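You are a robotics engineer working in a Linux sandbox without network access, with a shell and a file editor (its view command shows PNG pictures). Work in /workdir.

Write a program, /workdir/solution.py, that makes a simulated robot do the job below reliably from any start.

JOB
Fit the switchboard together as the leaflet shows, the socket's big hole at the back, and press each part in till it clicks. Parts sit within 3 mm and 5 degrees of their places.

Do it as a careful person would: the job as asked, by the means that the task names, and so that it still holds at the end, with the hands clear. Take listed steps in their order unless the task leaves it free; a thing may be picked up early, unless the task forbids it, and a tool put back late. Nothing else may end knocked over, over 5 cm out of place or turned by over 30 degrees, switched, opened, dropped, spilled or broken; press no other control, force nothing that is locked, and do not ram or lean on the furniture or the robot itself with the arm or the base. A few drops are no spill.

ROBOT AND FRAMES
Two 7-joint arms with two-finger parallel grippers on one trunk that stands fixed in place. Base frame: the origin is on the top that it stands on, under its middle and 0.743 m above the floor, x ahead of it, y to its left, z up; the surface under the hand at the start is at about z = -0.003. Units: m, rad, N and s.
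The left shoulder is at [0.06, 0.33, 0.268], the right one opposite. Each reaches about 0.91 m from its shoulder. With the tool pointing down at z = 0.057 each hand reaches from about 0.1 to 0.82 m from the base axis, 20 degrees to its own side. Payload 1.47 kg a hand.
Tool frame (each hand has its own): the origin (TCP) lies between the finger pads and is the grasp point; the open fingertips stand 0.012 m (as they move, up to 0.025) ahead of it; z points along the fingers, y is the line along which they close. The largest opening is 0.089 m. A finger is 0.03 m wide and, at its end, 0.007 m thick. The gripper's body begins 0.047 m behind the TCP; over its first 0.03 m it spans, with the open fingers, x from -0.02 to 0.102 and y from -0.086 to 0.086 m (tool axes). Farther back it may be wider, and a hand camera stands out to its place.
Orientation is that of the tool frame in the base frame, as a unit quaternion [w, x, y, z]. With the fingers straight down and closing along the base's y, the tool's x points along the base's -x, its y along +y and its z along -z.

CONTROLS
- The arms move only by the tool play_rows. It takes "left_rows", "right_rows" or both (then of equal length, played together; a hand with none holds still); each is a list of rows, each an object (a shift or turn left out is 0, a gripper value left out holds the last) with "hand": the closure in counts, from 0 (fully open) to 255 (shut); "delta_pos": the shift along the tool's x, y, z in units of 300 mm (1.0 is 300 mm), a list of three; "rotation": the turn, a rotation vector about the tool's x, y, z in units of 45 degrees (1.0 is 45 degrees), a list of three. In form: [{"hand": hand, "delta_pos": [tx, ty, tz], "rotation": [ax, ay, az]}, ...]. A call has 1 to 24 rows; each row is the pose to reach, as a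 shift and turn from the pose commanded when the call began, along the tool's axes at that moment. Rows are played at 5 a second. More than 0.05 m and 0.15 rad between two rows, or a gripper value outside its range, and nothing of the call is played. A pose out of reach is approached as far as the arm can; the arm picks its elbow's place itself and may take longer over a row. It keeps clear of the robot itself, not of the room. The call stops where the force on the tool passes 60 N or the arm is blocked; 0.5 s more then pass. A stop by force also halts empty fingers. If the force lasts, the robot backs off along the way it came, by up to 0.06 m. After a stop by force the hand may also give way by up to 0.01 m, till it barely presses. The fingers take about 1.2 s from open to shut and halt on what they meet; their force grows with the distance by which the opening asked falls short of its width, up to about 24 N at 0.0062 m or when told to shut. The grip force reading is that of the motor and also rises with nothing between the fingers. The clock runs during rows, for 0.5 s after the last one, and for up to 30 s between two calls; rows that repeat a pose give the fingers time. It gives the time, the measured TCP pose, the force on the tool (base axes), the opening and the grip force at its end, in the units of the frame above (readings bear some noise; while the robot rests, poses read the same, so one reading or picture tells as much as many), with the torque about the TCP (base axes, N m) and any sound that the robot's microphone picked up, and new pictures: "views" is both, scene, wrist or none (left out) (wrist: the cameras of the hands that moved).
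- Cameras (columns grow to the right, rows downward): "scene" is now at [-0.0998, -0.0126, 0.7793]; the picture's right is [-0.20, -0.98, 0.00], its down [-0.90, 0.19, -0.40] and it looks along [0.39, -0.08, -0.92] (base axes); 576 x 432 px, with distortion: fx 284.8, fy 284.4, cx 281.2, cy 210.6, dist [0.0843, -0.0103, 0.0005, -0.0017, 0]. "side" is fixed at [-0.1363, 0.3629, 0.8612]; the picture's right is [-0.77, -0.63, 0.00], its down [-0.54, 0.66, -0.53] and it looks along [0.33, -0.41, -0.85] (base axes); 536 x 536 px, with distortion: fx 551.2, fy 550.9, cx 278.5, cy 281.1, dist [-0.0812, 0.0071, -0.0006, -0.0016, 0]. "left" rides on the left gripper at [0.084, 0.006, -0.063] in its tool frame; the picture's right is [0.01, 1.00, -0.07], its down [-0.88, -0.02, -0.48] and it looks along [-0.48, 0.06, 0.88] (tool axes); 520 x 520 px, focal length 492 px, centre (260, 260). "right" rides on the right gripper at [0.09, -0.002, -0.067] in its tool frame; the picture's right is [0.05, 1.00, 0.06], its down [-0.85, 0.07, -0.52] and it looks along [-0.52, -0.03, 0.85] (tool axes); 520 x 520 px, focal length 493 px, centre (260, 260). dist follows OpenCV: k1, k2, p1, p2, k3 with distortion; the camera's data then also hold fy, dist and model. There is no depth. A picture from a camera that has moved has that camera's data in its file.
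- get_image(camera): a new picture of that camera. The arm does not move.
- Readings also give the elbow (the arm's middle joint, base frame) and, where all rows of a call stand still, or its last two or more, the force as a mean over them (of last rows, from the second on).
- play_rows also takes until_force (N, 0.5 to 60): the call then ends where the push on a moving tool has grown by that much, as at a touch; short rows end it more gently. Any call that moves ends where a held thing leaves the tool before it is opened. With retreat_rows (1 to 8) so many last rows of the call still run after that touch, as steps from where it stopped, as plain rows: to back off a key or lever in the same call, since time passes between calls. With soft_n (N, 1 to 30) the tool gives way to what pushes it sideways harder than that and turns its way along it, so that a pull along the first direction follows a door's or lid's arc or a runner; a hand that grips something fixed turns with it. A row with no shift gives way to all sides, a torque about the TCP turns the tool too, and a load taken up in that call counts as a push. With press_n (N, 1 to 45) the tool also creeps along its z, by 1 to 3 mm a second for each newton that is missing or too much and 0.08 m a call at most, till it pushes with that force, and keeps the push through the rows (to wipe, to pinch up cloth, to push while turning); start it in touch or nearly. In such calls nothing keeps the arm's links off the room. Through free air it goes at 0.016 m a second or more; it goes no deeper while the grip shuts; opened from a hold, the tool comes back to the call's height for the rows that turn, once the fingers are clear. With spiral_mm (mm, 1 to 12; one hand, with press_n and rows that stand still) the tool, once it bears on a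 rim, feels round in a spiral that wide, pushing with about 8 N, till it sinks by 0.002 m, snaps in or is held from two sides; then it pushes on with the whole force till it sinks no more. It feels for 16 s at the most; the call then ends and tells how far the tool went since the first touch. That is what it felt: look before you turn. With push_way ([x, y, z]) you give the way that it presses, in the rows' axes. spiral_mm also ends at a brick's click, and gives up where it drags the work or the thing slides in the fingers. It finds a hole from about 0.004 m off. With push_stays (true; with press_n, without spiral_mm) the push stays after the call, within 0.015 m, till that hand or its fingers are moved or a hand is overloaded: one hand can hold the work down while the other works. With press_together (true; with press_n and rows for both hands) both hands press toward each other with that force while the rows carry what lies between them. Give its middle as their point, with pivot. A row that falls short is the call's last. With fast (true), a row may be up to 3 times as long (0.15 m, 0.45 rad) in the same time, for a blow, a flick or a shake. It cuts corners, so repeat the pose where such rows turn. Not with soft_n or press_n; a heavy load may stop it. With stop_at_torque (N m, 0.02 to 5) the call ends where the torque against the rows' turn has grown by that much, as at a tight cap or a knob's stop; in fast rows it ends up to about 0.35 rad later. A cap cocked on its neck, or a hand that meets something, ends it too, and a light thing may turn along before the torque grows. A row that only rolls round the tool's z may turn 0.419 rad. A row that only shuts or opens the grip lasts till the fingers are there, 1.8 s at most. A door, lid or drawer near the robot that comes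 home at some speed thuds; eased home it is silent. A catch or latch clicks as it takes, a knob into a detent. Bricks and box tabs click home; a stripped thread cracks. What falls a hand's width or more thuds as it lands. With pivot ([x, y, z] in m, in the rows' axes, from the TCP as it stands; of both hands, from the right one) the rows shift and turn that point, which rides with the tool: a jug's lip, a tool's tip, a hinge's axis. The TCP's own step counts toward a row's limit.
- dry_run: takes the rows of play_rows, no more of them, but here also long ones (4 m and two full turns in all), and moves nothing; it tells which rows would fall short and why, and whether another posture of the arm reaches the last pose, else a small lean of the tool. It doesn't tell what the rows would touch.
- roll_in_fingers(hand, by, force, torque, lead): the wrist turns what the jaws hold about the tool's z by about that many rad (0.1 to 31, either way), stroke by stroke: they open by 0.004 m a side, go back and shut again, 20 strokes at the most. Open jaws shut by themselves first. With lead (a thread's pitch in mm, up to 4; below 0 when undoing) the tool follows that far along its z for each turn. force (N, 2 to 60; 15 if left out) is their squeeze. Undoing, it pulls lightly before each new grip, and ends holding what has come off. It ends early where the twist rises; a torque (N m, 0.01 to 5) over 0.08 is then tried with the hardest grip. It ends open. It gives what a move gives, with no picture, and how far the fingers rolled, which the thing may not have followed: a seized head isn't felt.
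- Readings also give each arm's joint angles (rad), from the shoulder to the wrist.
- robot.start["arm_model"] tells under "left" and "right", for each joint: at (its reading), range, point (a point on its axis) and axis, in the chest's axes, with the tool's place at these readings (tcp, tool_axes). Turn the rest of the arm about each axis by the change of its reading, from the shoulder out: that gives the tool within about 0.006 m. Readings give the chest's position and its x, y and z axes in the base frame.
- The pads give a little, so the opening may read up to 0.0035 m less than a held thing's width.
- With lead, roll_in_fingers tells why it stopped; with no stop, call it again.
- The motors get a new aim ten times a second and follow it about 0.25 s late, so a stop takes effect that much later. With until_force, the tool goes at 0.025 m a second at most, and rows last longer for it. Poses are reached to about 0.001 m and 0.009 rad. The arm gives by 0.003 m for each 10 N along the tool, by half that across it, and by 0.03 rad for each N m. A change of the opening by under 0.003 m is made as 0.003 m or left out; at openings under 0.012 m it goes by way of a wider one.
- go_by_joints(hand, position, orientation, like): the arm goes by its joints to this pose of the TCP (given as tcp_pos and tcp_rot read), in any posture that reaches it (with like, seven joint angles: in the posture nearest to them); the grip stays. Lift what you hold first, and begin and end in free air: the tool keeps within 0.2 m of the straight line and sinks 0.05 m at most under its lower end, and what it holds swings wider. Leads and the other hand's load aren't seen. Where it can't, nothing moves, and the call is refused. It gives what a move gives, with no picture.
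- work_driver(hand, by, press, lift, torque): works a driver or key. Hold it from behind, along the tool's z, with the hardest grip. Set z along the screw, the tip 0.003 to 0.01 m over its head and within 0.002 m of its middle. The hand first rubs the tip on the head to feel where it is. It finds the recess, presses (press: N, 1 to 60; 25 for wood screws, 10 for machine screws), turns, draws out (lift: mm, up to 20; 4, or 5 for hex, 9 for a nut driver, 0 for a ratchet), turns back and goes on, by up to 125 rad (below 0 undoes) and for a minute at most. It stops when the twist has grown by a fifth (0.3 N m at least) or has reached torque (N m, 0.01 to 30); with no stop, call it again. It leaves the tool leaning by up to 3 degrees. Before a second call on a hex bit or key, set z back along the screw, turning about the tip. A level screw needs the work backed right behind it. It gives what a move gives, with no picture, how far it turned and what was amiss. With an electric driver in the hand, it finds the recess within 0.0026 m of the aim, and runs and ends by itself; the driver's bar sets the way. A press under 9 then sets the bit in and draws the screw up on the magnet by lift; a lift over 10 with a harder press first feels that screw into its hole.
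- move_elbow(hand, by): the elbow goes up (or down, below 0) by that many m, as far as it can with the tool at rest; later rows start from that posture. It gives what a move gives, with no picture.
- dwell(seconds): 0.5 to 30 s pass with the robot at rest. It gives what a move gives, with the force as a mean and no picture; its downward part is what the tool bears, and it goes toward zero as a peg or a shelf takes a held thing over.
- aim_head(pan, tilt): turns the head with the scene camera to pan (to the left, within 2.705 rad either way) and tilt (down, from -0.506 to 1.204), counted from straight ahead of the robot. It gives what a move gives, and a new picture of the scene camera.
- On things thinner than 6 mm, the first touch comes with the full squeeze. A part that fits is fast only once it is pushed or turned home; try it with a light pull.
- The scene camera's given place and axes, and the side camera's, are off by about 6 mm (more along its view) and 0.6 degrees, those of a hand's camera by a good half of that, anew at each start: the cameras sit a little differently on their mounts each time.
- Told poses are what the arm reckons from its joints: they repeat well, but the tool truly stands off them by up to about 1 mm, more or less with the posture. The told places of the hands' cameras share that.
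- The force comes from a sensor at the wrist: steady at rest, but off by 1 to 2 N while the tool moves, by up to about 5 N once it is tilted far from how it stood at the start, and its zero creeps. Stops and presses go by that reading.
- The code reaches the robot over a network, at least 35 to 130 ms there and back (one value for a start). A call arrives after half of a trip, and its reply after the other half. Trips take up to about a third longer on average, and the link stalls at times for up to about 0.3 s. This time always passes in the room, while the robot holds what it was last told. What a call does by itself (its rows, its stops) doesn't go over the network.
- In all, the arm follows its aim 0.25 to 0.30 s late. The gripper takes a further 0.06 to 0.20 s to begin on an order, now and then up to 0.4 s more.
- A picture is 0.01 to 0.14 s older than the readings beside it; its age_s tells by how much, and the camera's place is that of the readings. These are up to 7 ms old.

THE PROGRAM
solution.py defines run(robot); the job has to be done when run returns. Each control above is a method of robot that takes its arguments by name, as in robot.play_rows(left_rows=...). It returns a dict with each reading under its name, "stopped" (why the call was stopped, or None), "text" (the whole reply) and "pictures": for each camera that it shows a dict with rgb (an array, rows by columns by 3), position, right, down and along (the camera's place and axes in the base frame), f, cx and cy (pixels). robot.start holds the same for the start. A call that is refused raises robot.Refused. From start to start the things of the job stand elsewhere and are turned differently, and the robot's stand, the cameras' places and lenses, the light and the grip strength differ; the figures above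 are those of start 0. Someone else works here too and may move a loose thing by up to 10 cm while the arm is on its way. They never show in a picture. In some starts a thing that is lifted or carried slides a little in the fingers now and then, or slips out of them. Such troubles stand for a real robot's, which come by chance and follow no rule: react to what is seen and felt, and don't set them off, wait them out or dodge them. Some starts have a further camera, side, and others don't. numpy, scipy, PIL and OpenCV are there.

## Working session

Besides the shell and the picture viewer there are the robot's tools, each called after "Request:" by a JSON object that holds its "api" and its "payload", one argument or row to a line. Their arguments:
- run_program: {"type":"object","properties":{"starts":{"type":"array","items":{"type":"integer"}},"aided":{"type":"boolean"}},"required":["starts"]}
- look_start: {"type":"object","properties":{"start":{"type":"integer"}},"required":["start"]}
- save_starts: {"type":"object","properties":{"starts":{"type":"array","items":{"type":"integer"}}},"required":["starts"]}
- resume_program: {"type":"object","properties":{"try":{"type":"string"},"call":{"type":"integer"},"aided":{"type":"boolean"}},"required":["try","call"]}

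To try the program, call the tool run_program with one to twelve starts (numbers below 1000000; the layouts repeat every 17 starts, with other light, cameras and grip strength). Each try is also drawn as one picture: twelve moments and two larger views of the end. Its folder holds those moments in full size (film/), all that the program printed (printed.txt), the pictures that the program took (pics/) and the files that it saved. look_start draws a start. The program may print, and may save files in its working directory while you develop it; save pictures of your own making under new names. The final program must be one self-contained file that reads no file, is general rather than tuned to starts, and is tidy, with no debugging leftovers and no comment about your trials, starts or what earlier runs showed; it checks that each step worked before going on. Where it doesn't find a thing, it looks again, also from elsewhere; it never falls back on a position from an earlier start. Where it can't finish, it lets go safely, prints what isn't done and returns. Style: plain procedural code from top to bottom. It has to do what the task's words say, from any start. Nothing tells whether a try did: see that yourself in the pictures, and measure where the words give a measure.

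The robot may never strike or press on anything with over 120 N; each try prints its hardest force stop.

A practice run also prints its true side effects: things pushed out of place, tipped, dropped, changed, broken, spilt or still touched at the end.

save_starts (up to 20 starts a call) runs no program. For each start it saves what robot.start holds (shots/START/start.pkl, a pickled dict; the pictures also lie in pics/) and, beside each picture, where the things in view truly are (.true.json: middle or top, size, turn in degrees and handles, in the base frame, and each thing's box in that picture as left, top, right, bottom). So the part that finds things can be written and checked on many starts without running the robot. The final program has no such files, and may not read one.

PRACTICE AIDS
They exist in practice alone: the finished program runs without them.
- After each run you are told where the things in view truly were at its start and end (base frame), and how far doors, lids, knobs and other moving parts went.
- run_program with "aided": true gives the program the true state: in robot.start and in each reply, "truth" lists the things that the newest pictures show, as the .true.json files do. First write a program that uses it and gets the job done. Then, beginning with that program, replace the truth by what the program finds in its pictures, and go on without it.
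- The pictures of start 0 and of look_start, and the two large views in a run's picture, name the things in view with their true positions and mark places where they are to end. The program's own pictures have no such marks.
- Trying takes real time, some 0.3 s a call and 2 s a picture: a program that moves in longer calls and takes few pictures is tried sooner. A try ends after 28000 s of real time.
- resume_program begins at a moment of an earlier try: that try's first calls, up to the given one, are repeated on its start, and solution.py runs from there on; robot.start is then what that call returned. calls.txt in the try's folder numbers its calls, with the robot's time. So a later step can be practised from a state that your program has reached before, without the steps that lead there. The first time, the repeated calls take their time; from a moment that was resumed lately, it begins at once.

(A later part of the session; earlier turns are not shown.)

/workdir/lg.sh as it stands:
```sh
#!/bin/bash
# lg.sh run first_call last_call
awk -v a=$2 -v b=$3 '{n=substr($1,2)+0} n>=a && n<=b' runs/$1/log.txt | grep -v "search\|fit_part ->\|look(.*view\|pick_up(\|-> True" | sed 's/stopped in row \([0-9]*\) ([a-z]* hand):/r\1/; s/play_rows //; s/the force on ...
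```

```bash
cd /workdir && cat src/j_survey.py
```

```text
# ---------------------------------------------------------------- looking about

COMPASS = np.arange(12) * np.pi / 6
LOOK_LEANS = (0.5, 0.15, 0.85, -0.2)

# How far a part may be off: along and about three axes, and in size.
ON_TABLE = [0.004, 0.004, 0.0003, 0, 0, 0.05, 0]
IN_HAND = [0.003, 0.0004, 0.003, 0.01, 0.1, 0.01, 0]
KNOB_IN_HAND = [0.0001, 0.0004, 0.003, 0.01, 0.02, 0, 0]
IN_SEAT = [0.001, 0.001, 0.006, 0.03, 0.08, 0.01, 0]
ASKEW = [0.003, 0.003, 0.003, 0.13, 0.13, 0.13, 0]


def take_view(hand):
    call("dwell", seconds=0.5)
    return view_of(hand, call("get_image", camera=hand)["pictures"][hand])


def overview():
    """The head's pictures of the whole table, with the arms out of the way."""
    for hand in HANDS:
        park(hand)
    return [view_of("scene", call("aim_head", pan=pan, tilt=1.1)["pictures"]["scene"]) for pan in (-1.2, 1.2, 0)]


def in_plain_sight(target, eye):
    """Whether the line of sight passes clear of the robot's stand and the leaflet."""
    line = np.c_[np.linspace(target, eye, 30), np.linspace(0.02, 0, 30)][None, 2:]
    fixed = np.vstack([MAST_BALLS] + [arm_balls(hand, PARKED)[0][0] for hand in HANDS])
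    return (min(ball_gaps(line, fixed), box_gaps(line, STAND_BOXES[:1])) > 0
            and not (world["leaflet"] and covered([world["leaflet"]], line[0, :1, :3], eye)[0]))


def look(target, distance, leans=LOOK_LEANS, hands=HANDS, yaws=COMPASS):
    """A hand camera's picture of a point, from that far if there is room; None if it can't be had."""
    for farther, lean in itertools.product((0, 0.07, 0.16, 0.25), leans):
        options = []
        for hand, yaw in itertools.product(hands, yaws):
            camera = tool_down((0, 0, 0), yaw, lean) @ world["mount"][hand]
            eye = target - (distance + farther) * camera[:3, 2]
            if in_plain_sight(target, eye):
                options.append((hand, [tool_down(eye - camera[:3, 3], yaw, lean)]))
        chosen = approach(options, FULL_GAP)
        if chosen:
            return take_view(chosen[0])
    return None


def missing():
    return [part for part in world["parts"] if part["pose"] is None]


def forget(part):
    if part["pose"] is not None:
        part.update(last=foot_of(part), top=part["pose"][:3, 2], pose=None)


def track(view, parts, doubt, axes=np.eye(3), others=(), enough=0.55):
    """Follow parts in a new picture; tells whether they are about where they were thought to be."""
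    seen, match, others = parts, 0, others_than(parts) + list(others)
    for _ in range(4):
        again, better = fit([view], seen, doubt, others, axes, 4)
        if better < match + 0.01:
            break
        seen, match = again, better
    if match > enough:
        for part, copy in zip(parts, seen):
            part["pose"] = copy["pose"]
    return match > enough


def follow_board(view, held=()):
    """Follow the board with all that it bears; tells whether it has stayed about where it was."""
    before = world["board"]["pose"]
    return track(view, assembly(), ON_TABLE, np.eye(3), held, 0.5) and apart(before, world["board"]["pose"])[0] < 0.007


def lose_moved(view, parts):
    """Forget the places of the parts that the picture ought to show and doesn't, and tell which they are."""
    gone = [part for part in parts if sight(view, corners_of(part))[1].all() and not track(view, [part], ON_TABLE)]
    for part in gone:
        forget(part)
    return gone


def end_for_end(part):
    return part["pose"] @ frame(2 * part_box(part)[1] * Z, np.pi * Y)


def note_pose(part, pose):
    """Note where a part is seen. Where its outline doesn't show which side is up, that is taken to be as before."""
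    part["pose"] = pose
    if part["kind"] in ("cover", "knob") and pose[:3, 2] @ part.get("top", Z) < 0:
        part["pose"] = end_for_end(part)


def taker_of(seen):
    """The missing part that a sighting may be of; None if there is none, or another part is known to lie there."""
    vacant = box_gaps(np.r_[part_box(seen)[0][:3, 3], 0.006][None, None], part_boxes()) > 0
    return next((part for part in missing() if vacant and part["kind"] == seen["kind"]), None)


def adopt(wanted, sightings):
    """Share out the best sightings among the wanted parts, no two in one place."""
    for part in wanted:
        part["pose"] = None
    for _, seen in sorted(sightings, key=lambda one: -one[0]):
        if taker_of(seen):
            note_pose(taker_of(seen), seen["pose"])


def promise_of(ground, hints):
    """How likely a missing part is to lie at each point of the table."""
    places = [(0.01, 0.3 * X)] + [(0.03, foot_of(part)) for part in others_than([])]
    for part in missing():
        places += hints.get(part["kind"], []) + ([(1, part["last"])] if "last" in part else [])
    spans = np.linalg.norm(ground[:, :, None] - [place for _, place in places], axis=3)
    promise = ((np.exp(-spans / 0.04) + 0.1 * np.exp(-spans / 0.15)) * [weight for weight, _ in places]).max(2)
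    if world["board"]["pose"] is not None:
        promise *= np.exp(-(np.linalg.norm(ground - foot_of(world["board"]), axis=2) / 0.35) ** 2)
    for normal, offset in world["walls"]:
        promise[ground[..., :2] @ normal > offset] = 0
    return promise


def chance_left(view, ground):
    """For each point of the table, the chance that a part there has gone unnoticed in the picture."""
    return np.where(ndimage.binary_erosion(sight(view, ground)[1], iterations=2), 0.05, 1)


def search(hints, distance, looks, earlier_views=()):
    """Look the table over till no part is missing: at what was just glimpsed, or else at the likeliest place."""
    ground, wanted, sightings, found = ground_points(0.02), missing(), [], []
    unseen = np.prod([1.0 - by_the_robot(ground)] + [chance_left(view, ground) for view in earlier_views], axis=0)
    for _ in range(looks):
        if not missing():
            break
        worth = unseen * ndimage.gaussian_filter(unseen * promise_of(ground, hints), 4)
        for _, seen in found:
            if taker_of(seen):
                worth = -np.linalg.norm(ground - foot_of(seen), axis=2)
        cell = np.unravel_index(worth.argmax(), worth.shape)
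        leans = LOOK_LEANS if unseen[cell] == 1 else world["random"].permutation(LOOK_LEANS)
        view, found = look(ground[cell], distance, leans), []
        unseen[np.linalg.norm(ground - ground[cell], axis=2) < 0.05] *= 0.3
        if view:
            unseen *= chance_left(view, ground)
            world["views"].append(view)
            wanted += lose_moved(view, others_than(wanted + assembly()))
            for kind in dict.fromkeys(part["kind"] for part in wanted):
                fresh = detect(view, kind)
                found += fresh
                sightings += [(merit, seen) for merit, seen in fresh if share_shown(view, seen) > 0.88]
                sizes = [seen["scale"] for _, seen in sightings if seen["kind"] == "board"]
                if sizes:
                    world["scale"], world["size doubt"] = sizes[0], 0.01
            adopt(wanted, sightings)
    return not missing()


def hints_in(views):
    """For each missing kind, the places where the head's pictures show something like it, each with a weight."""
    return {kind: [(score ** 4, foot_of({"kind": kind, "pose": pose}))
                   for tilt in RESTS[kind][:2] for score, pose in guesses(views, kind, tilt, 3)]
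            for kind in dict.fromkeys(part["kind"] for part in missing())}


def find_missing():
    """Look for the parts whose places are in doubt, first where they were last and then everywhere."""
    before = len(world["views"])
    if not (search({}, 0.3, 4 + len(missing())) or all([find_askew(part) for part in missing()])):
        search(hints_in(overview()), 0.4, 24, world["views"][before:])
    map_room(world["views"][before:])


def find_board():
    """Make sure of the board's place, also if it has been moved, and give the picture that shows it, or None."""
    slides, doubt = BAY_BY_BAY * 3, np.multiply(ON_TABLE, 2)
    for view in filter(None, (look(foot_of(world["board"]), distance) for distance in (0.3, 0.4, 0.55))):
        seen, match = best_fit(view, assembly(), slides, doubt)
        if match < 0.65:
            jumps = [frame([x, y, 0], yaw * Z) for x, y, yaw in world["random"].normal(0, [0.05, 0.05, 0.3], (400, 3))]
            seen, match = best_fit(view, best_fit(view, assembly(), slides + jumps, doubt)[0], slides, doubt)
        if match > 0.5:
            for part, copy in zip(assembly(), seen):
                part["pose"] = copy["pose"]
            follow_board(view)
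            return view
    return None


def is_over_seat(part):
    x, y, z = carry(inverse(seat_of(part)), part["pose"][:3, 3])
    return max(abs(x), abs(y)) < 0.004 and -0.012 < z < 0.018


def look_in_seat(view, part):
    """Note the part as standing in its seat if the picture shows it there, and else as missing."""
    starts = [dict(part, pose=seat_of(part) @ frame(height * MM * Z, yaw * Z))
              for height in (1, 7, 13) for yaw in (0, np.pi)]
    axes = world["board"]["pose"][:3, :3]
    fits = (fit([view], [start], np.multiply(IN_SEAT, 1.5), assembly(), axes) for start in starts)
    inside = [(seen, match) for (seen,), match in fits if is_over_seat(seen)]
    seen, match = max(inside, key=lambda one: one[1], default=(starts[0], 0))
    forget(part)
    stuff, pixels = SHAPES[part["kind"]]["solids"][0]["stuff"], cap_pixels(view, seen)
    if match > 0.62 and len(pixels) and lookup(likeness(view, stuff), pixels).mean() > 0.35:
        part["pose"] = seen["pose"]


# ---------------------------------------------------------------- finding a part that lies askew

def odd_edges(view):
    """The pixels that show an edge which no known thing accounts for."""
    parts, eye = others_than([]), camera_pose(view)[:3, 3]
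    image = (np.sqrt(view["shades"]) * 170).clip(0, 255).astype(np.uint8)
    odd = (cv2.Canny(image, 14, 30, L2gradient=True) > 0) & ndimage.binary_erosion(view["robot"] > 8, iterations=5)
    pixels, across = np.argwhere(odd)[:, ::-1], unit(np.dstack(np.gradient(image.mean(2))[::-1])[odd])
    points = np.vstack([outline_of(part) for part in parts])
    tangents = np.vstack([SHAPES[part["kind"]]["tangents"] @ part["pose"][:3, :3].T for part in parts])
    known, ahead = project(view, np.array([points, points + MM * tangents])[:, ~covered(parts, points, eye)])[0]
    on_part = ((cdist(pixels, known) < 4.5) & (np.abs(across @ unit(ahead - known).T) < 0.2)).any(1)
    rays = far_points(view, pixels) - eye
    shares = (world["table"] - eye[2]) / np.minimum(rays[:, 2:], -0.1) * np.linspace(0.5, 1, 20)
    odd[odd] = ~on_part & (room_gaps(np.insert(eye + shares[..., None] * rays[:, None], 3, 0.005, axis=2)) > 0)
    return odd & (share_of(odd, 7) > 0.09)


def scattered(count, shift, turn):
    """Poses strewn about the identity."""
    poses, random = np.tile(np.eye(4), (count, 1, 1)), world["random"]
    poses[:, :3, :3] = Rotation.from_rotvec(random.normal(0, turn, (count, 3))).as_matrix()
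    poses[:, :3, 3] = random.normal(0, shift, (count, 3))
    return poses


def askew_guesses(views, kind, place):
    """Poses near a place, with any tilt, in which a part's edges pass close to the pictures' odd edges."""
    random, shape = world["random"], SHAPES[kind]
    middle, half = part_box({"kind": kind, "pose": np.eye(4)})
    some = random.choice(np.flatnonzero(~shape["faint"]), 100)
    points = np.insert(carry(inverse(middle), shape["points"][some] * world["scale"]), 3, 0, axis=1)
    misses = [ndimage.distance_transform_edt(~odd_edges(view)) for view in views]

    def merit(poses, width):
        total = 0
        for view, miss in zip(views, misses):
            eye = np.einsum("nij,ni->nj", poses[:, :3, :3], camera_pose(view)[:3, 3] - poses[:, :3, 3])
            facing = np.maximum(eye @ shape["first"][some].T, eye @ shape["second"][some].T) > 0
            off = lookup(miss, project(view, placed(poses, points)[..., :3])[0])
            total += (facing / (1 + (off / width) ** 2)).sum(1) / facing.sum(1)
        return total

    poses = scattered(20000, [0.07, 0.07, 0.015], 2)
    poses[:, :3, 3] += [place[0], place[1], world["table"] + 0.025]
    for width, count in ((16, 3000), (9, 1500), (5, 600), (3, 200), (2, 40)):
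        merits = merit(poses, width)
        best = np.argsort(-merits)[:count]
        poses, merits = poses[best], merits[best]
        for _ in range(30):
            trials = poses @ scattered(count, 0.4 * MM * width, 0.4 * MM * width / np.sqrt(half @ half - half ** 2))
            tried = merit(trials, width)
            poses[tried > merits], merits = trials[tried > merits], np.maximum(tried, merits)
    return list(poses)


def fit_askew(views, kind, place):
    """The match and the pose of the best fit of a part that may lie anyhow near a place."""
    others, middle = others_than([]), part_box({"kind": kind, "pose": np.eye(4)})[0]
    quarter_turns = [frame(turn=turn) for turn in Rotation.create_group("O").as_rotvec()]

    def fit_at(centre):
        guess = {"kind": kind, "pose": centre @ inverse(middle)}
        (seen,), match = fit(views, [guess], ASKEW, others, centre[:3, :3], 1)
        outline = outline_of(seen)
        buried = covered(others, outline, outline + MM * Z) | (outline[:, 2] < world["table"] - 0.003)
        return match - buried.mean(), seen["pose"] @ middle

    found, hints = [], []
    for _ in range(5):
        found = sorted(found + [fit_at(centre) for centre in hints + askew_guesses(views, kind, place)],
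                       key=lambda one: -one[0])[:10]
        hints = [centre for _, centre in found] + [found[0][1] @ turn for turn in quarter_turns]
        if found[0][0] > 0.85:
            break
    return found[0][0], found[0][1] @ inverse(middle)


def find_askew(part):
    """Look from all round for a part that may have come to rest on or against something; tells whether it is found."""
    for place in [part["last"]] + [foot_of(other) for other in others_than([]) if other["kind"] in ("board", "cover")]:
        looks = [look(place, 0.3, (0, -0.25, 0.2), HANDS, yaws) for yaws in np.split(COMPASS, 4)] + [look(place, 0.3)]
        views = list(filter(None, looks))
        match, pose = fit_askew(views, part["kind"], place) if views else (0, None)
        if match > 0.68:
            note_pose(part, pose)
            return True
    return False


# ---------------------------------------------------------------- the first survey

def close_views():
    """Close pictures from several sides with each hand: of the board, or else of a part that the hand can get to."""
    views = []
    for hand in sorted(HANDS, key=lambda hand: -np.abs(posture_now(hand) - PARKED).max()):
        for yaws, leans in zip(np.split(COMPASS, 3), [(0, 0.25, 0.6), (0.9, 0.6, 0.1), (0, 0.25, 0.6)]):
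            looks = (look(part_box(part)[0][:3, 3], 0.22, leans, [hand], yaws) for part in others_than([]))
            views += itertools.islice(filter(None, looks), 1)
    return views


def true_up():
    """Calibrate on close pictures. If they disagree, as when a thing is moved meanwhile, begin afresh."""
    for attempt in range(3):
        if attempt:
            world.update(views=[], fix={camera: np.eye(4) for camera in world["fix"]})
            find_board()
            doubt_all()
            find_missing()
        views = close_views()
        if all(calibrate(views + world["views"])[:len(views)]):
            return


def survey():
    """Find the parts and what stands round them; tells whether all were found."""
    world["board"] = {"kind": "board", "pose": None}
    world["parts"] = [world["board"]] + [{"kind": kind, "pose": None, "seat": seat} for kind, seat in STEPS]
    for hand in HANDS:
        withdraw(hand, shifted(tool_pose(hand), max(0.38 - tool_pose(hand)[2, 3], 0) * Z))
    scenes = overview()
    world["walls"] = find_walls(scenes)
    if not search(hints_in(scenes), 0.45, 16):
        for part in world["parts"]:
            forget(part)
        if not search(hints_in(scenes), 0.3, 30):
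            return False
    calibrate(world["views"])
    leaflet = find_leaflet(scenes + world["views"])
    if leaflet:
        world["views"] += filter(None, [look((foot_of(leaflet) + foot_of(world["board"])) / 2, 0.55)])
        world["leaflet"] = find_leaflet(scenes + world["views"])
    map_room(scenes + world["views"])
    true_up()
    return True
```

```bash
cd /workdir && ./lg.sh 033_start85 262 370 140 | grep -v "find_board\|look_in_seat(\|adopt swi:None"
```

```text
[262 522] track v43 board 5 m0.85 mm [ 0.4 -0.6 -0.3] deg [ 0. 0. -0.2] 
[262 522] track v43 dimmer 1 m0.87 mm [-0.2 -0. -0. ] deg [ 0.1 0.5 -0. ] 
[262 522] height_in_seat(view43, dimmer) -> 0.0000
[262 522] fit_part(cover)
[266 529] adopt cov:[ 0.287 -0.093]/0.89/0
[266 529] next_move(cover, [ 0.1834 -0.0962 0.0307]) -> move(right n1 w59 lean 0/0 to [ 0.183 -0.096])
[270 533] track v45 cover 1 m0.90 mm [-0.4 0.4 -0.1] deg [0. 0. 0.1] 
[272 538] lower(right, [ 0.2867 -0.093 0.02 ]) -> -0.0005
[274 542] insert(right, [ 0.1834 -0.0962 0.0307])
[278 548] track v46 cover 1 m0.96 mm [ 0.3 0. -0.3] deg [-0.1 -0.1 -0.1] 
[278 548] track v46 board 6 m0.81 mm [-0.1 -0.6 0.3] deg [0. 0. 0.] 
[280 554] ! {'uf': 5} r12 F [0.1837, -0.0959, 0.0636] [-0.3, 0.1, 1.2] 0.0588 
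[280 554] lower(right, [ 0.1832 -0.0959 0.0534]) -> 0.0102
[281 572] ! {'press_n': 9, 'spiral_mm': 3} [0.1816, -0.0983, 0.0582] [2.2, -0.1, 10.7] 0.0588 
[281 572] feel_in(right, [ 0.1832 -0.0959 0.0534], cover) -> 0.0048
[283 576] press_home(cover, 5)
[287 580] track v47 board 6 m0.87 mm [-2. 7.6 0. ] deg [0. 0. 0.4] 
[287 580] follow_board(view47) -> False
[287 580] height_in_seat(view47, cover) -> None
[287 580] press_home -> False
[291 585] track v48 board 6 m0.82 mm [ 0. -0. 0.1] deg [0. 0. 0.] 
[291 585] look_in_seat -> None
[291 585] press_home(cover, 5)
[295 595] track v49 board 6 m0.81 mm [ 0.2 -0.5 -0.2] deg [0. 0. 0.2] 
[295 595] track v49 cover 1 m0.78 mm [ 0.4 0.2 -0.2] deg [-0.3 -0.3 -0.2] 
[295 595] height_in_seat(view49, cover) -> 0.0060
[298 602] ! {'uf': 5} r8 F [0.1812, -0.0884, 0.0709] [0.2, -0.5, 1.2] 0.0481 
[298 602] lower(right, [ 0.1812 -0.0893 0.0605], 5, 0.0020) -> 0.0104
[299 604] bear 17 [-0.6 0.5 6.9] F [ 4. 1. 11.] gap 48.3 
[300 607] bear 27 [-1.4 1. 6.7] F [ 2. 3. 25.] gap 45.6 
[301 609] bear 36 [-1.6 1.1 6.3] F [ 2. 3. 32.] gap 46.4 
[302 612] bear 44 [-1.6 1.3 3.7] F [ 7. 0. 26.] gap 56.5 
[303 614] ! {} r10 F [0.1796, -0.0914, 0.07] [-0.5, -1.5, 6.3] 0.0451 
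[303 614] bear 51 [-2. 1.8 6.5] F [-1. 1. 6.] gap 45.1 Fl passed its limit at 62 N
[304 619] bear 53 [-4.3 3.6 5.5] F [-2. 6. 46.] gap 47.7 
[305 623] ! {} r13 the held thing lef [0.1813, -0.0888, 0.0669] [0.5, 0.0, 2.3] 0.0483 
[305 623] bear 1 [ 0.5 -0.1 3.4] F [-0. -0. 2.] gap 48.3 the held thing left the tool; the commanded pose is now
[309 627] track v50 board 6 m0.75 mm [9. 4.2 0.1] deg [ 0. 0. -0.6] 
[309 627] follow_board(view50) -> False
[309 627] height_in_seat(view50, cover) -> None
[309 627] press_home -> False
[313 633] adopt cov:None
[316 636] adopt cov:None
[319 639] track v53 knob 1 m0.91 mm [-1.1 0.2 -0. ] deg [ 0. 0. -0.] 
[319 639] adopt cov:None
[322 643] adopt cov:None
[326 648] adopt cov:None
[326 648] find_askew(cover)
[341 667] stray_cloud 5 0.88 [ 0.191 -0.094 0.036] tilt 3
[341 667] next_move(cover, [ 0.1902 -0.0851 0.0314]) -> move(right n1 w59 lean -4/0 to [ 0.19 -0.085])
[345 684] track v61 cover 1 m0.92 mm [0.3 0.2 0.1] deg [-0.2 0.1 0. ] 
[347 689] lower(right, [ 0.1909 -0.0953 0.0595]) -> 0.0002
[349 692] insert(right, [ 0.1902 -0.0851 0.0314])
[352 694] track v62 cover 1 m0.96 mm [ 0.2 -0.5 -0.3] deg [-0.2 -0.3 0.2] 
[352 694] track v62 board 6 m0.84 mm [ 0.1 -0.3 -0.1] deg [0. 0. 0.1] 
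[354 701] lower(right, [ 0.1901 -0.0848 0.0541]) -> 0.0008
[354 701] feel_in(right, [ 0.1901 -0.0848 0.0541], cover) -> 0.0008
[356 704] press_home(cover, 5)
[360 708] track v63 board 6 m0.84 mm [0.1 0.2 0.1] deg [ 0. 0. -0.] 
[360 708] track v63 cover 1 m0.92 mm [0.5 0.4 0.2] deg [0.3 0.5 0.1] 
[360 708] height_in_seat(view63, cover) -> 0.0010
[363 715] ! {'uf': 5} r9 F [0.1905, -0.0846, 0.0648] [0.0, 0.1, 0.9] 0.0481 
[363 715] lower(right, [ 0.1904 -0.0852 0.0606], 5, 0.0020) -> 0.0042
[364 717] ! {} snap [0.1896, -0.0859, 0.0633] [-0.8, 3.2, 9.7] 0.0483 
[364 717] bear 16 [-0.7 0.9 -0.3] F [ 3. 1. 10.] gap 48.3 * 
[365 718] bear 0 [-0.6 0.6 -0.5] F [ 2. 1. 13.] gap 48.7 
[369 723] track v64 board 6 m0.85 mm [-0.3 -1.8 -0.1] deg [ 0. 0. -0.] 
[369 723] track v64 cover 1 m0.91 mm [ 0.4 -0. -0.3] deg [ 0.2 0. -0.2] 
[369 723] height_in_seat(view64, cover) -> 0
[369 723] fit_part(knob)
```

```bash
cd /workdir && ./lg.sh 033_start91 84 200 140 | grep -v "find_board\|look_in_seat("
```

```text
[84 196] track v17 board 1 m0.92 mm [ 0.1 0.1 -0. ] deg [ 0. 0. -0.] 
[84 196] track v17 socket 1 m0.98 mm [-0.1 0. 0.1] deg [ 0.1 -0. 0.2] 
[84 196] height_in_seat(view17, socket) -> 0.0002
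[84 196] fit_part(switch)
[88 202] adopt swi:[0.409 0.096]/0.86/82
[88 202] next_move(switch, [ 0.239 -0.1305 0.0037]) -> move(left n2 w41 lean 41/41 to [0.27 0.12])
[93 212] track v19 switch 1 m0.24 mm [-21. -2.1 0. ] deg [ 0. 0. -3.2] FAIL
[93 212] pick_up -> False
[98 220] track v20 board 2 m0.94 mm [-0. -0. 0.1] deg [0. 0. 0.] 
[98 220] look_in_seat -> None
[98 220] press_home(switch, 1)
[102 226] track v21 board 2 m0.95 mm [-0.2 -0.5 0. ] deg [ 0. 0. -0.] 
[102 226] track v21 switch 1 m0.63 mm [ -1.1 -0.8 -19.8] deg [2.2 5. 0.2] 
[102 226] height_in_seat(view21, switch) -> 0
[105 233] lower(left, [ 0.2397 -0.1366 0.0586], 5, 0.0020) -> -0.0004
[106 236] bear 16 [ -4. -1.4 -12.4] F [2. 0. 2.] gap 15.7 
[107 238] bear 0 [ -0.7 -0.1 -12.4] F [-1. -0. 1.] gap 15.7 
[108 240] push_in(left, [ 0.2397 -0.1366 0.0616], 1) -> False
[108 240] press_home -> False
[112 244] track v22 pilot light 1 m0.94 mm [-0.2 -0.3 -0.1] deg [0. 0. 0.] 
[112 244] track v22 knob 1 m0.99 mm [-0.2 0. -0. ] deg [0. 0. 0.1] 
[112 244] adopt swi:None
[115 248] track v23 dimmer 1 m0.93 mm [ 0. -0.1 -0. ] deg [ 0. 0. -0.3] 
[115 248] track v23 cover 1 m0.93 mm [-0.1 -0.2 0.2] deg [0. 0. 0.] 
[115 248] adopt swi:None
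[118 253] track v24 switch 1 m0.97 mm [ 0. -0.4 0. ] deg [ 0. -0. 0.1] 
[118 253] track v24 knob 1 m0.99 mm [ 0.2 -0.2 -0. ] deg [0. 0. 0.] 
[118 253] adopt swi:None
[121 257] track v25 pilot light 1 m0.93 mm [0.6 0.2 0. ] deg [0. 0. 0.2] 
[121 257] track v25 knob 1 m0.99 mm [ 0.1 0.4 -0. ] deg [0. 0. 0.] 
[121 257] adopt swi:None
[124 263] adopt swi:None
[124 263] find_askew(switch)
[141 287] stray_cloud 5 -0.03 [ 0.258 -0.109 -0.03 ] tilt 61
[157 338] stray_cloud 5 -0.03 [ 0.261 -0.104 -0.023] tilt 61
[172 385] stray_cloud 5 0.13 [ 0.265 -0.114 0.013] tilt 86
[172 385] find_askew -> False
[183 436] track v45 dimmer 1 m0.92 mm [-0.6 0.3 -0. ] deg [ 0. -0. 0.5] 
[183 436] adopt swi:[0.391 0.149]/0.89/82
[183 436] next_move(switch, [ 0.2389 -0.1307 0.004 ]) -> move(right n1 w41 lean -28/55 to [ 0.239 -0.131])
[188 446] track v46 switch 1 m0.93 mm [-0.7 -0.4 0.3] deg [ 0. 0. -0.2] 
[190 451] lower(right, [0.3899 0.1687 0.0243]) -> -0.0001
[192 454] insert(right, [ 0.2389 -0.1307 0.004 ])
[194 457] REFUSED go_by_joints it found no way there; nothing moved
[197 460] REFUSED go_by_joints it found no way there; nothing moved
```

```bash
cd /workdir && cat show.py | head -40; python show.py 033_start91 19 22 23 24 25 26
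```

```text
from dev import *
l=Log(sys.argv[1]); N=[int(a) for a in sys.argv[2:]]
ims=[cv2.resize(l.show(abs(n),n>0),(520,520)) for n in N]
if len(N)>6: ims=[cv2.resize(i,(380,380),interpolation=cv2.INTER_AREA) for i in ims]
sheet(ims,'a',min(len(N),3 if len(N)<7 else 4))
```

View /workdir/v/a.png

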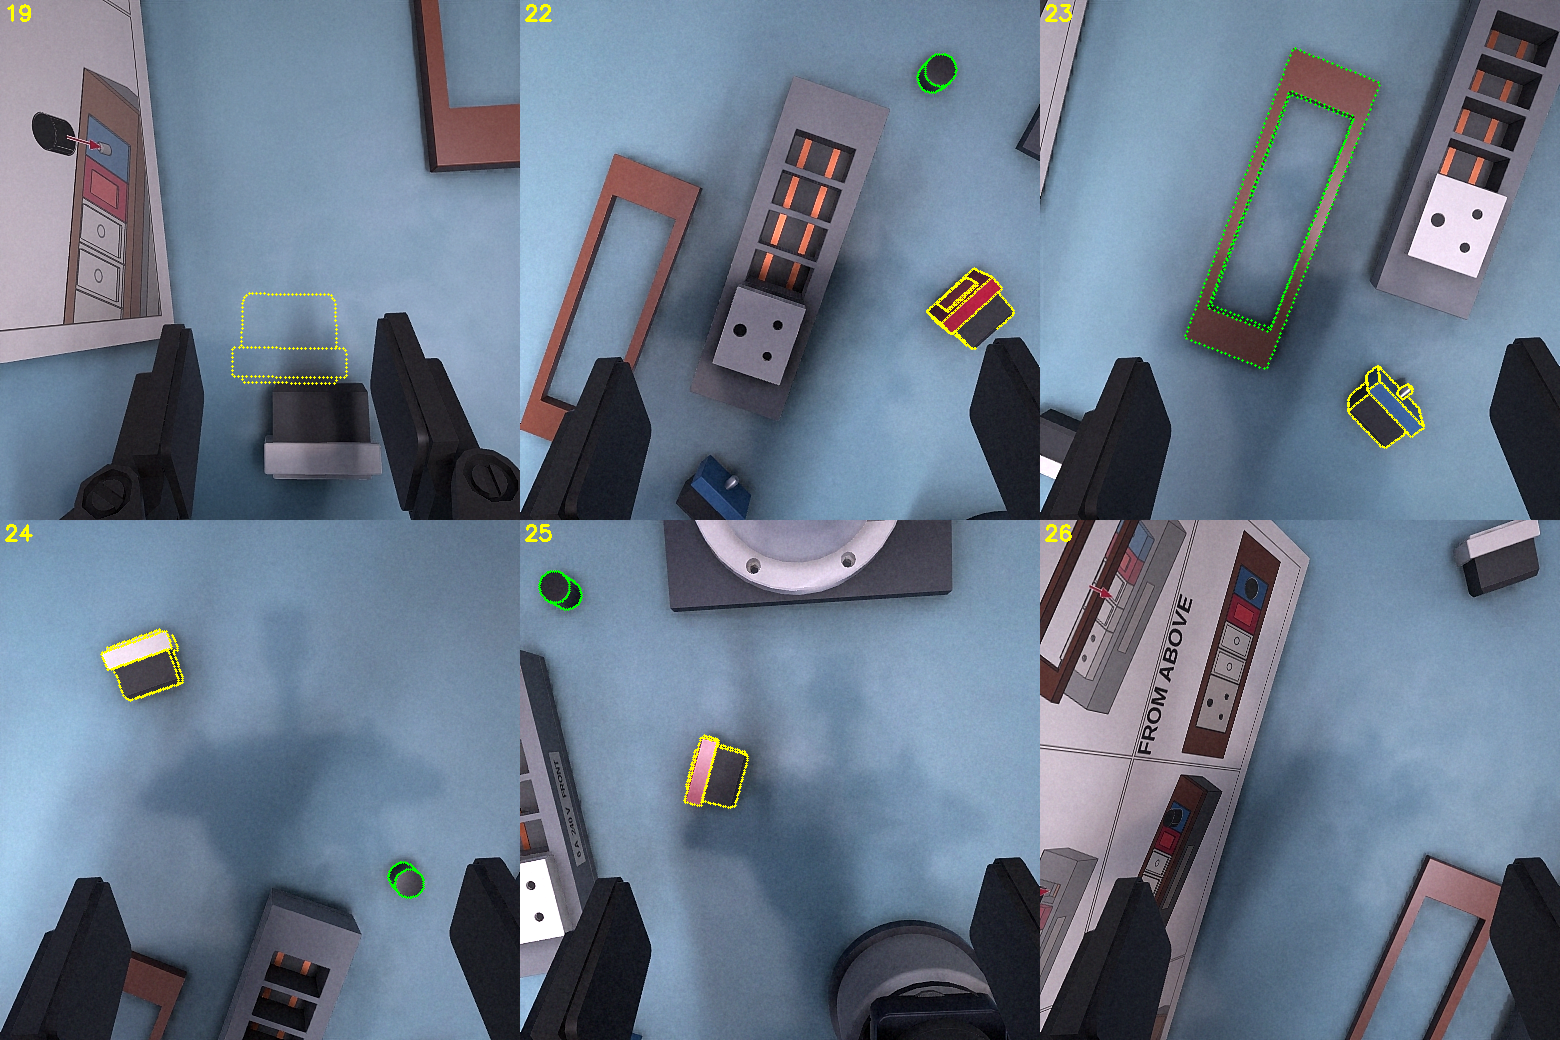

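```bash
cd /workdir && python show.py 033_start85 -46 46 -47 -49 49 -50; grep -h "height_in_seat(.*cover\|feel_in(.*cover" runs/03[0-3]_start*/log.txt | awk '{print $3, $NF}' | sed 's/(view[0-9]*,//; s/(.*,//' | sort | awk '{k=$1; a[k]=a[k]" "$2} END{for(k in a) print k, a[k]}' | sed 's/0\.00//g' | cut -c1-900
```

```text
height_in_seat  -01 -01 -02 -03 -03 -04 -04 -04 -05 -06 0 0 0 0 0 0 0 0 0 0 0 0 0 0 0 0 0 0 0 0 0 0 0 0 0 0 0 0 0 0 00 01 01 01 01 02 03 05 07 07 08 09 09 09 09 09 09 09 10 10 10 10 10 10 10 11 11 11 11 11 12 12 12 12 12 13 13 13 13 13 13 60 None None
feel_in  -01 -01 -02 -03 -04 -04 -04 -06 -07 -10 -13 -16 06 06 06 06 07 07 07 07 07 07 08 08 08 08 08 08 09 09 09 10 10 10 10 10 11 11 11 12 12 13 13 13 18 48 89
```

View /workdir/v/a.png

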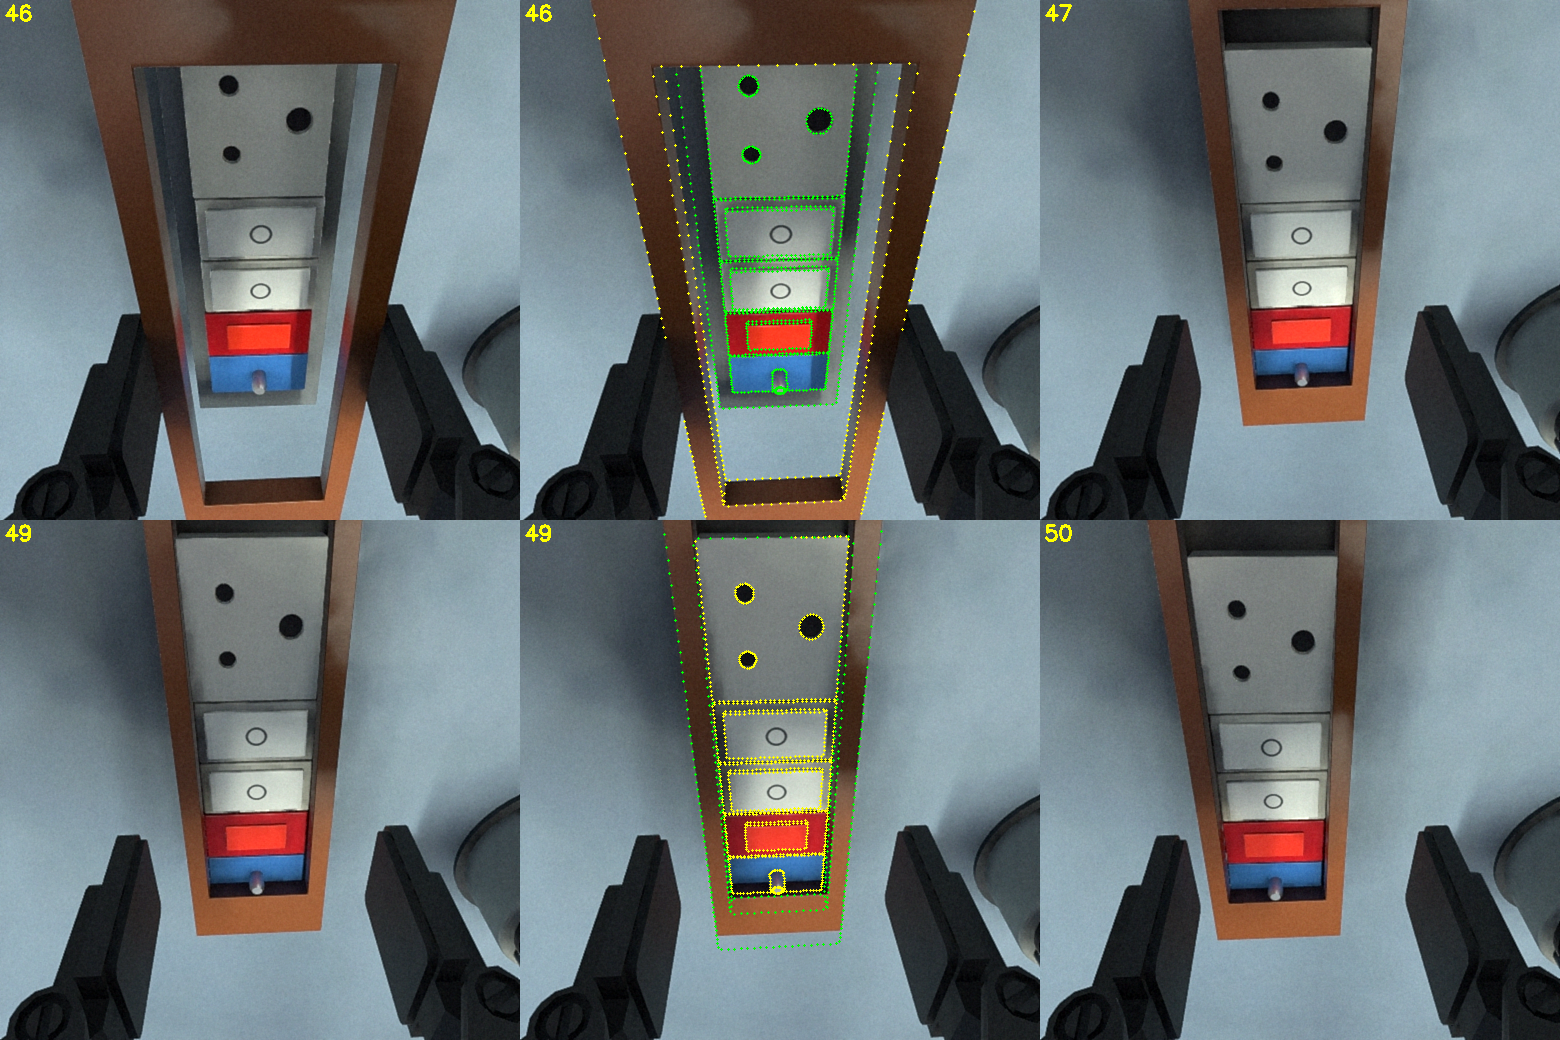

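```bash
cd /workdir && cat src/g_fit.py && sed -n 1,178p src/h_find.py | grep -n "def \|BAY_BY" 
```

```text
# ---------------------------------------------------------------- fitting shapes to edges in pictures

def corners_of(part):
    return carry(part["pose"], SHAPES[part["kind"]]["corners"] * size_of(part))


def outline_of(part):
    return carry(part["pose"], SHAPES[part["kind"]]["points"] * size_of(part))


def foot_of(part):
    corners = corners_of(part)
    return np.r_[part_box(part)[0][:2, 3], corners[:, 2].min()]


def is_toppled_socket(part):
    """Which way round a socket is can be told for certain only while it stands upright."""
    return part["kind"] == "socket" and part["pose"][2, 2] < 0.9


def covered(parts, points, eye):
    """Which points the parts hide from the eye."""
    flags = np.zeros(len(points), bool)
    for part in parts:
        back = inverse(part["pose"])
        flags |= hidden(SHAPES[part["kind"]]["solids"], carry(back, points) / size_of(part),
                        carry(back, eye) / size_of(part))
    return flags


def in_gloom(points):
    """Which of the board's edge points lie dark on dark, in the corners of its bays."""
    x, y, z = np.abs(points).T
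    return (x < 90) & (y < 25) & (z < BOARD_TOP - 0.1) & (np.abs(z - BAY_FLOOR - 0.05) > 0.01)


def edges_in(view, parts, others, span):
    """The parts' visible edge points, their shift across the edge in pixels for each m that they move,
    and the picture's contrast across the edge in half-pixel steps from -span to span."""
    eye, points, tangents = camera_pose(view)[:3, 3], [], []
    for part in parts:
        shape = SHAPES[part["kind"]]
        sightline = carry(inverse(part["pose"]), eye) / size_of(part) - shape["points"]
        first, second = ((sightline * shape[face]).sum(1) > 0 for face in ("first", "second"))
        shown = ~shape["faint"] | (first != second)
        if is_toppled_socket(part):
            shown &= np.abs(shape["points"][:, :2]).max(1) > 0.015
        if part["kind"] == "board":
            shown &= ~in_gloom(shape["points"] / MM)
        points.append(carry(part["pose"], shape["points"][shown] * size_of(part)))
        tangents.append(shape["tangents"][shown] @ part["pose"][:3, :3].T)
    points, tangents = np.vstack(points), np.vstack(tangents)
    pixels, seen = sight(view, points)
    rates = np.stack([project(view, points + 1e-5 * axis)[0] - pixels for axis in (X, Y, Z)], 2) / 1e-5
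    along = np.einsum("nij,nj->ni", rates, tangents)
    seen &= ~covered(list(parts) + list(others), points, eye) & (np.abs((unit(eye - points) * tangents).sum(1)) < 0.93)
    if seen.sum() < 20:
        return None
    points, pixels, rates, along = points[seen], pixels[seen], rates[seen], unit(along[seen])
    across = along[:, ::-1] * [1, -1]
    line = pixels[:, None] + np.arange(-2 * span - 1, 2 * span + 2)[:, None] / 2 * across[:, None]
    shades = sum(cv2.remap(view["shades"], (line + k * along[:, None]).astype(np.float32), None, cv2.INTER_CUBIC,
                           borderMode=cv2.BORDER_REPLICATE) for k in (-1.5, 0, 1.5)) / 3
    contrast = np.linalg.norm(shades[:, 2:] - shades[:, :-2], axis=2) / np.sqrt(shades.mean((1, 2)))[:, None]
    return points, np.einsum("ni,nij->nj", across, rates), contrast


def crests(contrast):
    """The strength, from 0 to 1, of the edges that the contrast profiles cross."""
    crest = np.zeros_like(contrast)
    crest[:, 1:-1] = (contrast[:, 1:-1] >= contrast[:, :-2]) & (contrast[:, 1:-1] > contrast[:, 2:])
    return crest * contrast ** 2 / (contrast ** 2 + 0.05 ** 2)


def nearest_edges(contrast, span):
    """How many pixels off the likeliest edge lies on each profile, and the trust in it."""
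    offsets = np.arange(-2 * span, 2 * span + 1) / 2
    strength = crests(contrast)
    rows, best = np.arange(len(contrast)), (strength * np.exp(-(offsets / span) ** 2))[:, 1:-1].argmax(1) + 1
    before, at, after = (contrast[rows, best + k] for k in (-1, 0, 1))
    miss = offsets[best] + (0.25 * (before - after) / np.minimum(before - 2 * at + after, -1e-6)).clip(-0.5, 0.5)
    return miss, strength[rows, best] / (1 + (3 * miss / span) ** 2)


def leverage(points, rates, pivot, axes):
    """The edges' shift for a body's shift along and turn about the axes, and for its growth."""
    arms = points - pivot
    return np.c_[rates @ axes, np.cross(arms, rates) @ axes, (arms * rates).sum(1)]


def nudge(parts, pivot, axes, change):
    motion = frame(pivot + axes @ change[:3], axes @ change[3:6]) @ frame(-pivot)
    for part in parts:
        part["pose"] = motion @ shifted(part["pose"], change[6] * (part["pose"][:3, 3] - pivot))
        if "scale" in part:
            part["scale"] *= 1 + change[6]


def settle(views, parts, doubt, others, axes):
    """One try at a fit: a random search that narrows, then least squares."""
    parts, total = [dict(part) for part in parts], np.zeros(7)
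    for width, span in ((1, 40), (0.5, 20), (0.25, 10), (0, 4), (0, 3), (0, 2), (0, 2)):
        edges = [found for found in (edges_in(view, parts, others, span) for view in views) if found]
        if not edges:
            return parts, 0.0
        points, rates, contrast = map(np.vstack, zip(*edges))
        pivot = foot_of(parts[0])
        levers = leverage(points, rates, pivot, axes) * doubt
        if width:
            trials = world["random"].normal(0, width, (1200, 7)) * np.linspace(0, 1.5, 1200)[:, None]
            some = np.linspace(0, len(points) - 1, min(len(points), 250)).astype(int)
            blur = max(1.5, 0.25 * width * np.linalg.norm(levers, axis=1).mean())
            nearness = (ndimage.gaussian_filter1d(crests(contrast[some]), blur) * 2.5 * blur).clip(0, 1)
            steps = (2 * (trials @ levers[some].T + span)).round().astype(int).clip(0, 4 * span)
            merits = nearness[np.arange(len(some)), steps].mean(1) - 0.004 * ((trials + total) ** 2) @ (doubt > 0)
            change = trials[merits.argmax()]
        else:
            miss, trust = nearest_edges(contrast, span)
            weighted = levers.T * trust / span ** 2
            change = np.linalg.solve(weighted @ levers + np.eye(7), weighted @ miss - total)
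        total += change
        nudge(parts, pivot, axes, change * doubt)
    return parts, crests(contrast)[:, 2:-2].max(1).mean()


def fit(views, parts, doubt, others=(), axes=np.eye(3), tries=3):
    """Copies of the parts moved as one body onto the pictures' edges, and how well they then match, from 0 to 1.

    The doubt tells how far they may be off: along and about the axes, and in size."""
    return max((settle(views, parts, np.array(doubt), others, axes) for _ in range(tries)), key=lambda found: found[1])


def best_fit(view, parts, moves, doubt, others=()):
    """The best of the fits that begin from each of these moves, which are given in the first part's own frame."""
    pose = parts[0]["pose"]
    starts = ([dict(part, pose=pose @ move @ inverse(pose) @ part["pose"]) for part in parts] for move in moves)
    return max((fit([view], start, doubt, others, tries=1) for start in starts), key=lambda found: found[1])


def traced(view, part):
    """Points on the part's edges, each with the plane through the camera in which it is seen, and the trust in it."""
    moves, others = BAY_BY_BAY if part["kind"] == "board" else [np.eye(4)], others_than([part])
    (seen,), match = best_fit(view, [part], moves * 3, [0.006, 0.006, 0.004, 0.01, 0.01, 0.02, 0], others)
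    edges = edges_in(view, [seen], others, 3)
    if match < 0.55 or not edges:
        return None
    points, rates, contrast = edges
    miss, trust = nearest_edges(contrast, 3)
    rays = points - camera_pose(view)[:3, 3]
    planes = (rates - (miss / (rays ** 2).sum(1))[:, None] * rays) @ camera_pose(view)[:3, :3]
    return carry(inverse(seen["pose"]), points) / world["scale"], planes, trust


def solved(gram):
    """The solution and the leftover sum of squares of linear equations, given by the products of their columns."""
    solution = np.linalg.solve(gram[:-1, :-1], gram[:-1, -1])
    return solution, gram[-1, -1] - solution @ gram[:-1, -1]


def drop_discordant(prior, grams):
    """Take out, one by one, the sets of equations that are at odds with the rest."""
    while grams:
        total = sum(grams.values(), prior)
        worst = min(grams, key=lambda key: solved(total - grams[key])[1])
        if solved(total)[1] - solved(total - grams[worst])[1] < 70:
            return
        del grams[worst]


def calibrate(views):
    """Fit the table's height, the parts' size and places and the hand cameras' mounts to the pictures together.

    Tells for each picture whether it shows a part in agreement with the others."""
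    parts = others_than([])
    traces = {(v, p): traced(view, part) for v, view in enumerate(views) for p, part in enumerate(parts)
              if sight(view, corners_of(part))[1].mean() > 0.6}
    settings = [world["fix"][hand] for hand in HANDS] + [view["offset"] for view in views]
    doubt = np.r_[0.005, 0.06, np.tile(np.repeat([0.004, 0.007], 3), 2),
                  np.tile(np.repeat([0.0004, 0.001], 3), len(views)), np.full(3 * len(parts), 0.05)]
    for _ in range(4):
        state = np.r_[world["table"] + 0.004, world["scale"] - 1,
                      np.ravel([(pose[:3, 3], turn_of(pose)) for pose in settings]), np.zeros(3 * len(parts))]
        rows = np.c_[np.diag(1 / doubt), -state / doubt]
        prior, grams = rows.T @ rows, {}
        for v, p in filter(traces.get, traces):
            local, planes, trust = traces[v, p]
            camera, points = camera_pose(views[v]), carry(parts[p]["pose"], local * world["scale"])
            rates = planes @ camera[:3, :3].T
            of_part = leverage(points, rates, foot_of(parts[p]), np.eye(3))
            of_camera = -leverage(points, rates, camera[:3, 3], camera[:3, :3])[:, :6]
            columns = np.r_[0, 1, 2 + 6 * HANDS.index(views[v]["camera"]) + np.arange(6), 14 + 6 * v + np.arange(6),
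                            14 + 6 * len(views) + 3 * p + np.arange(3)]
            rows = np.zeros((len(points), len(prior)))
            rows[:, columns] = np.c_[of_part[:, [2, 6]], of_camera, of_camera, of_part[:, [0, 1, 5]]]
            rows[:, -1] = (rates * (camera[:3, 3] - points)).sum(1)
            grams[v, p] = rows.T * trust / 4 @ rows
        drop_discordant(prior, grams)
        (rise, growth), shifts, moves = np.split(solved(sum(grams.values(), prior))[0], [2, 14 + 6 * len(views)])
        for pose, shift in zip(settings, shifts.reshape(-1, 2, 3)):
            pose[:] = pose @ frame(*shift)
        for part, (x, y, turn) in zip(parts, moves.reshape(-1, 3)):
            nudge([part], foot_of(part), np.eye(3), np.array([x, y, rise, 0, 0, turn, growth]))
        world["table"] += rise
        world["scale"] *= 1 + growth
    return [any((v, p) in grams for p in range(len(parts))) for v in range(len(views))]


3:def alike(kind, pose):
9:def resting(kind, spot, yaw, tilt):
14:def ramp(values, low, high):
18:def likeness(view, stuff):
36:def face_points(kind, inset=0.0025):
52:def probes_of(kind, tilt):
68:def colour_scores(views, layers, probes, spots, yaw):
89:def guesses(views, kind, tilt, count):
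117:def cap_pixels(view, part):
126:def cap_stuff(view, part):
133:def shows_wrong_end(view, knob):
143:def refine(view, part):
161:def share_shown(view, part):
165:def detect(view, kind):
```

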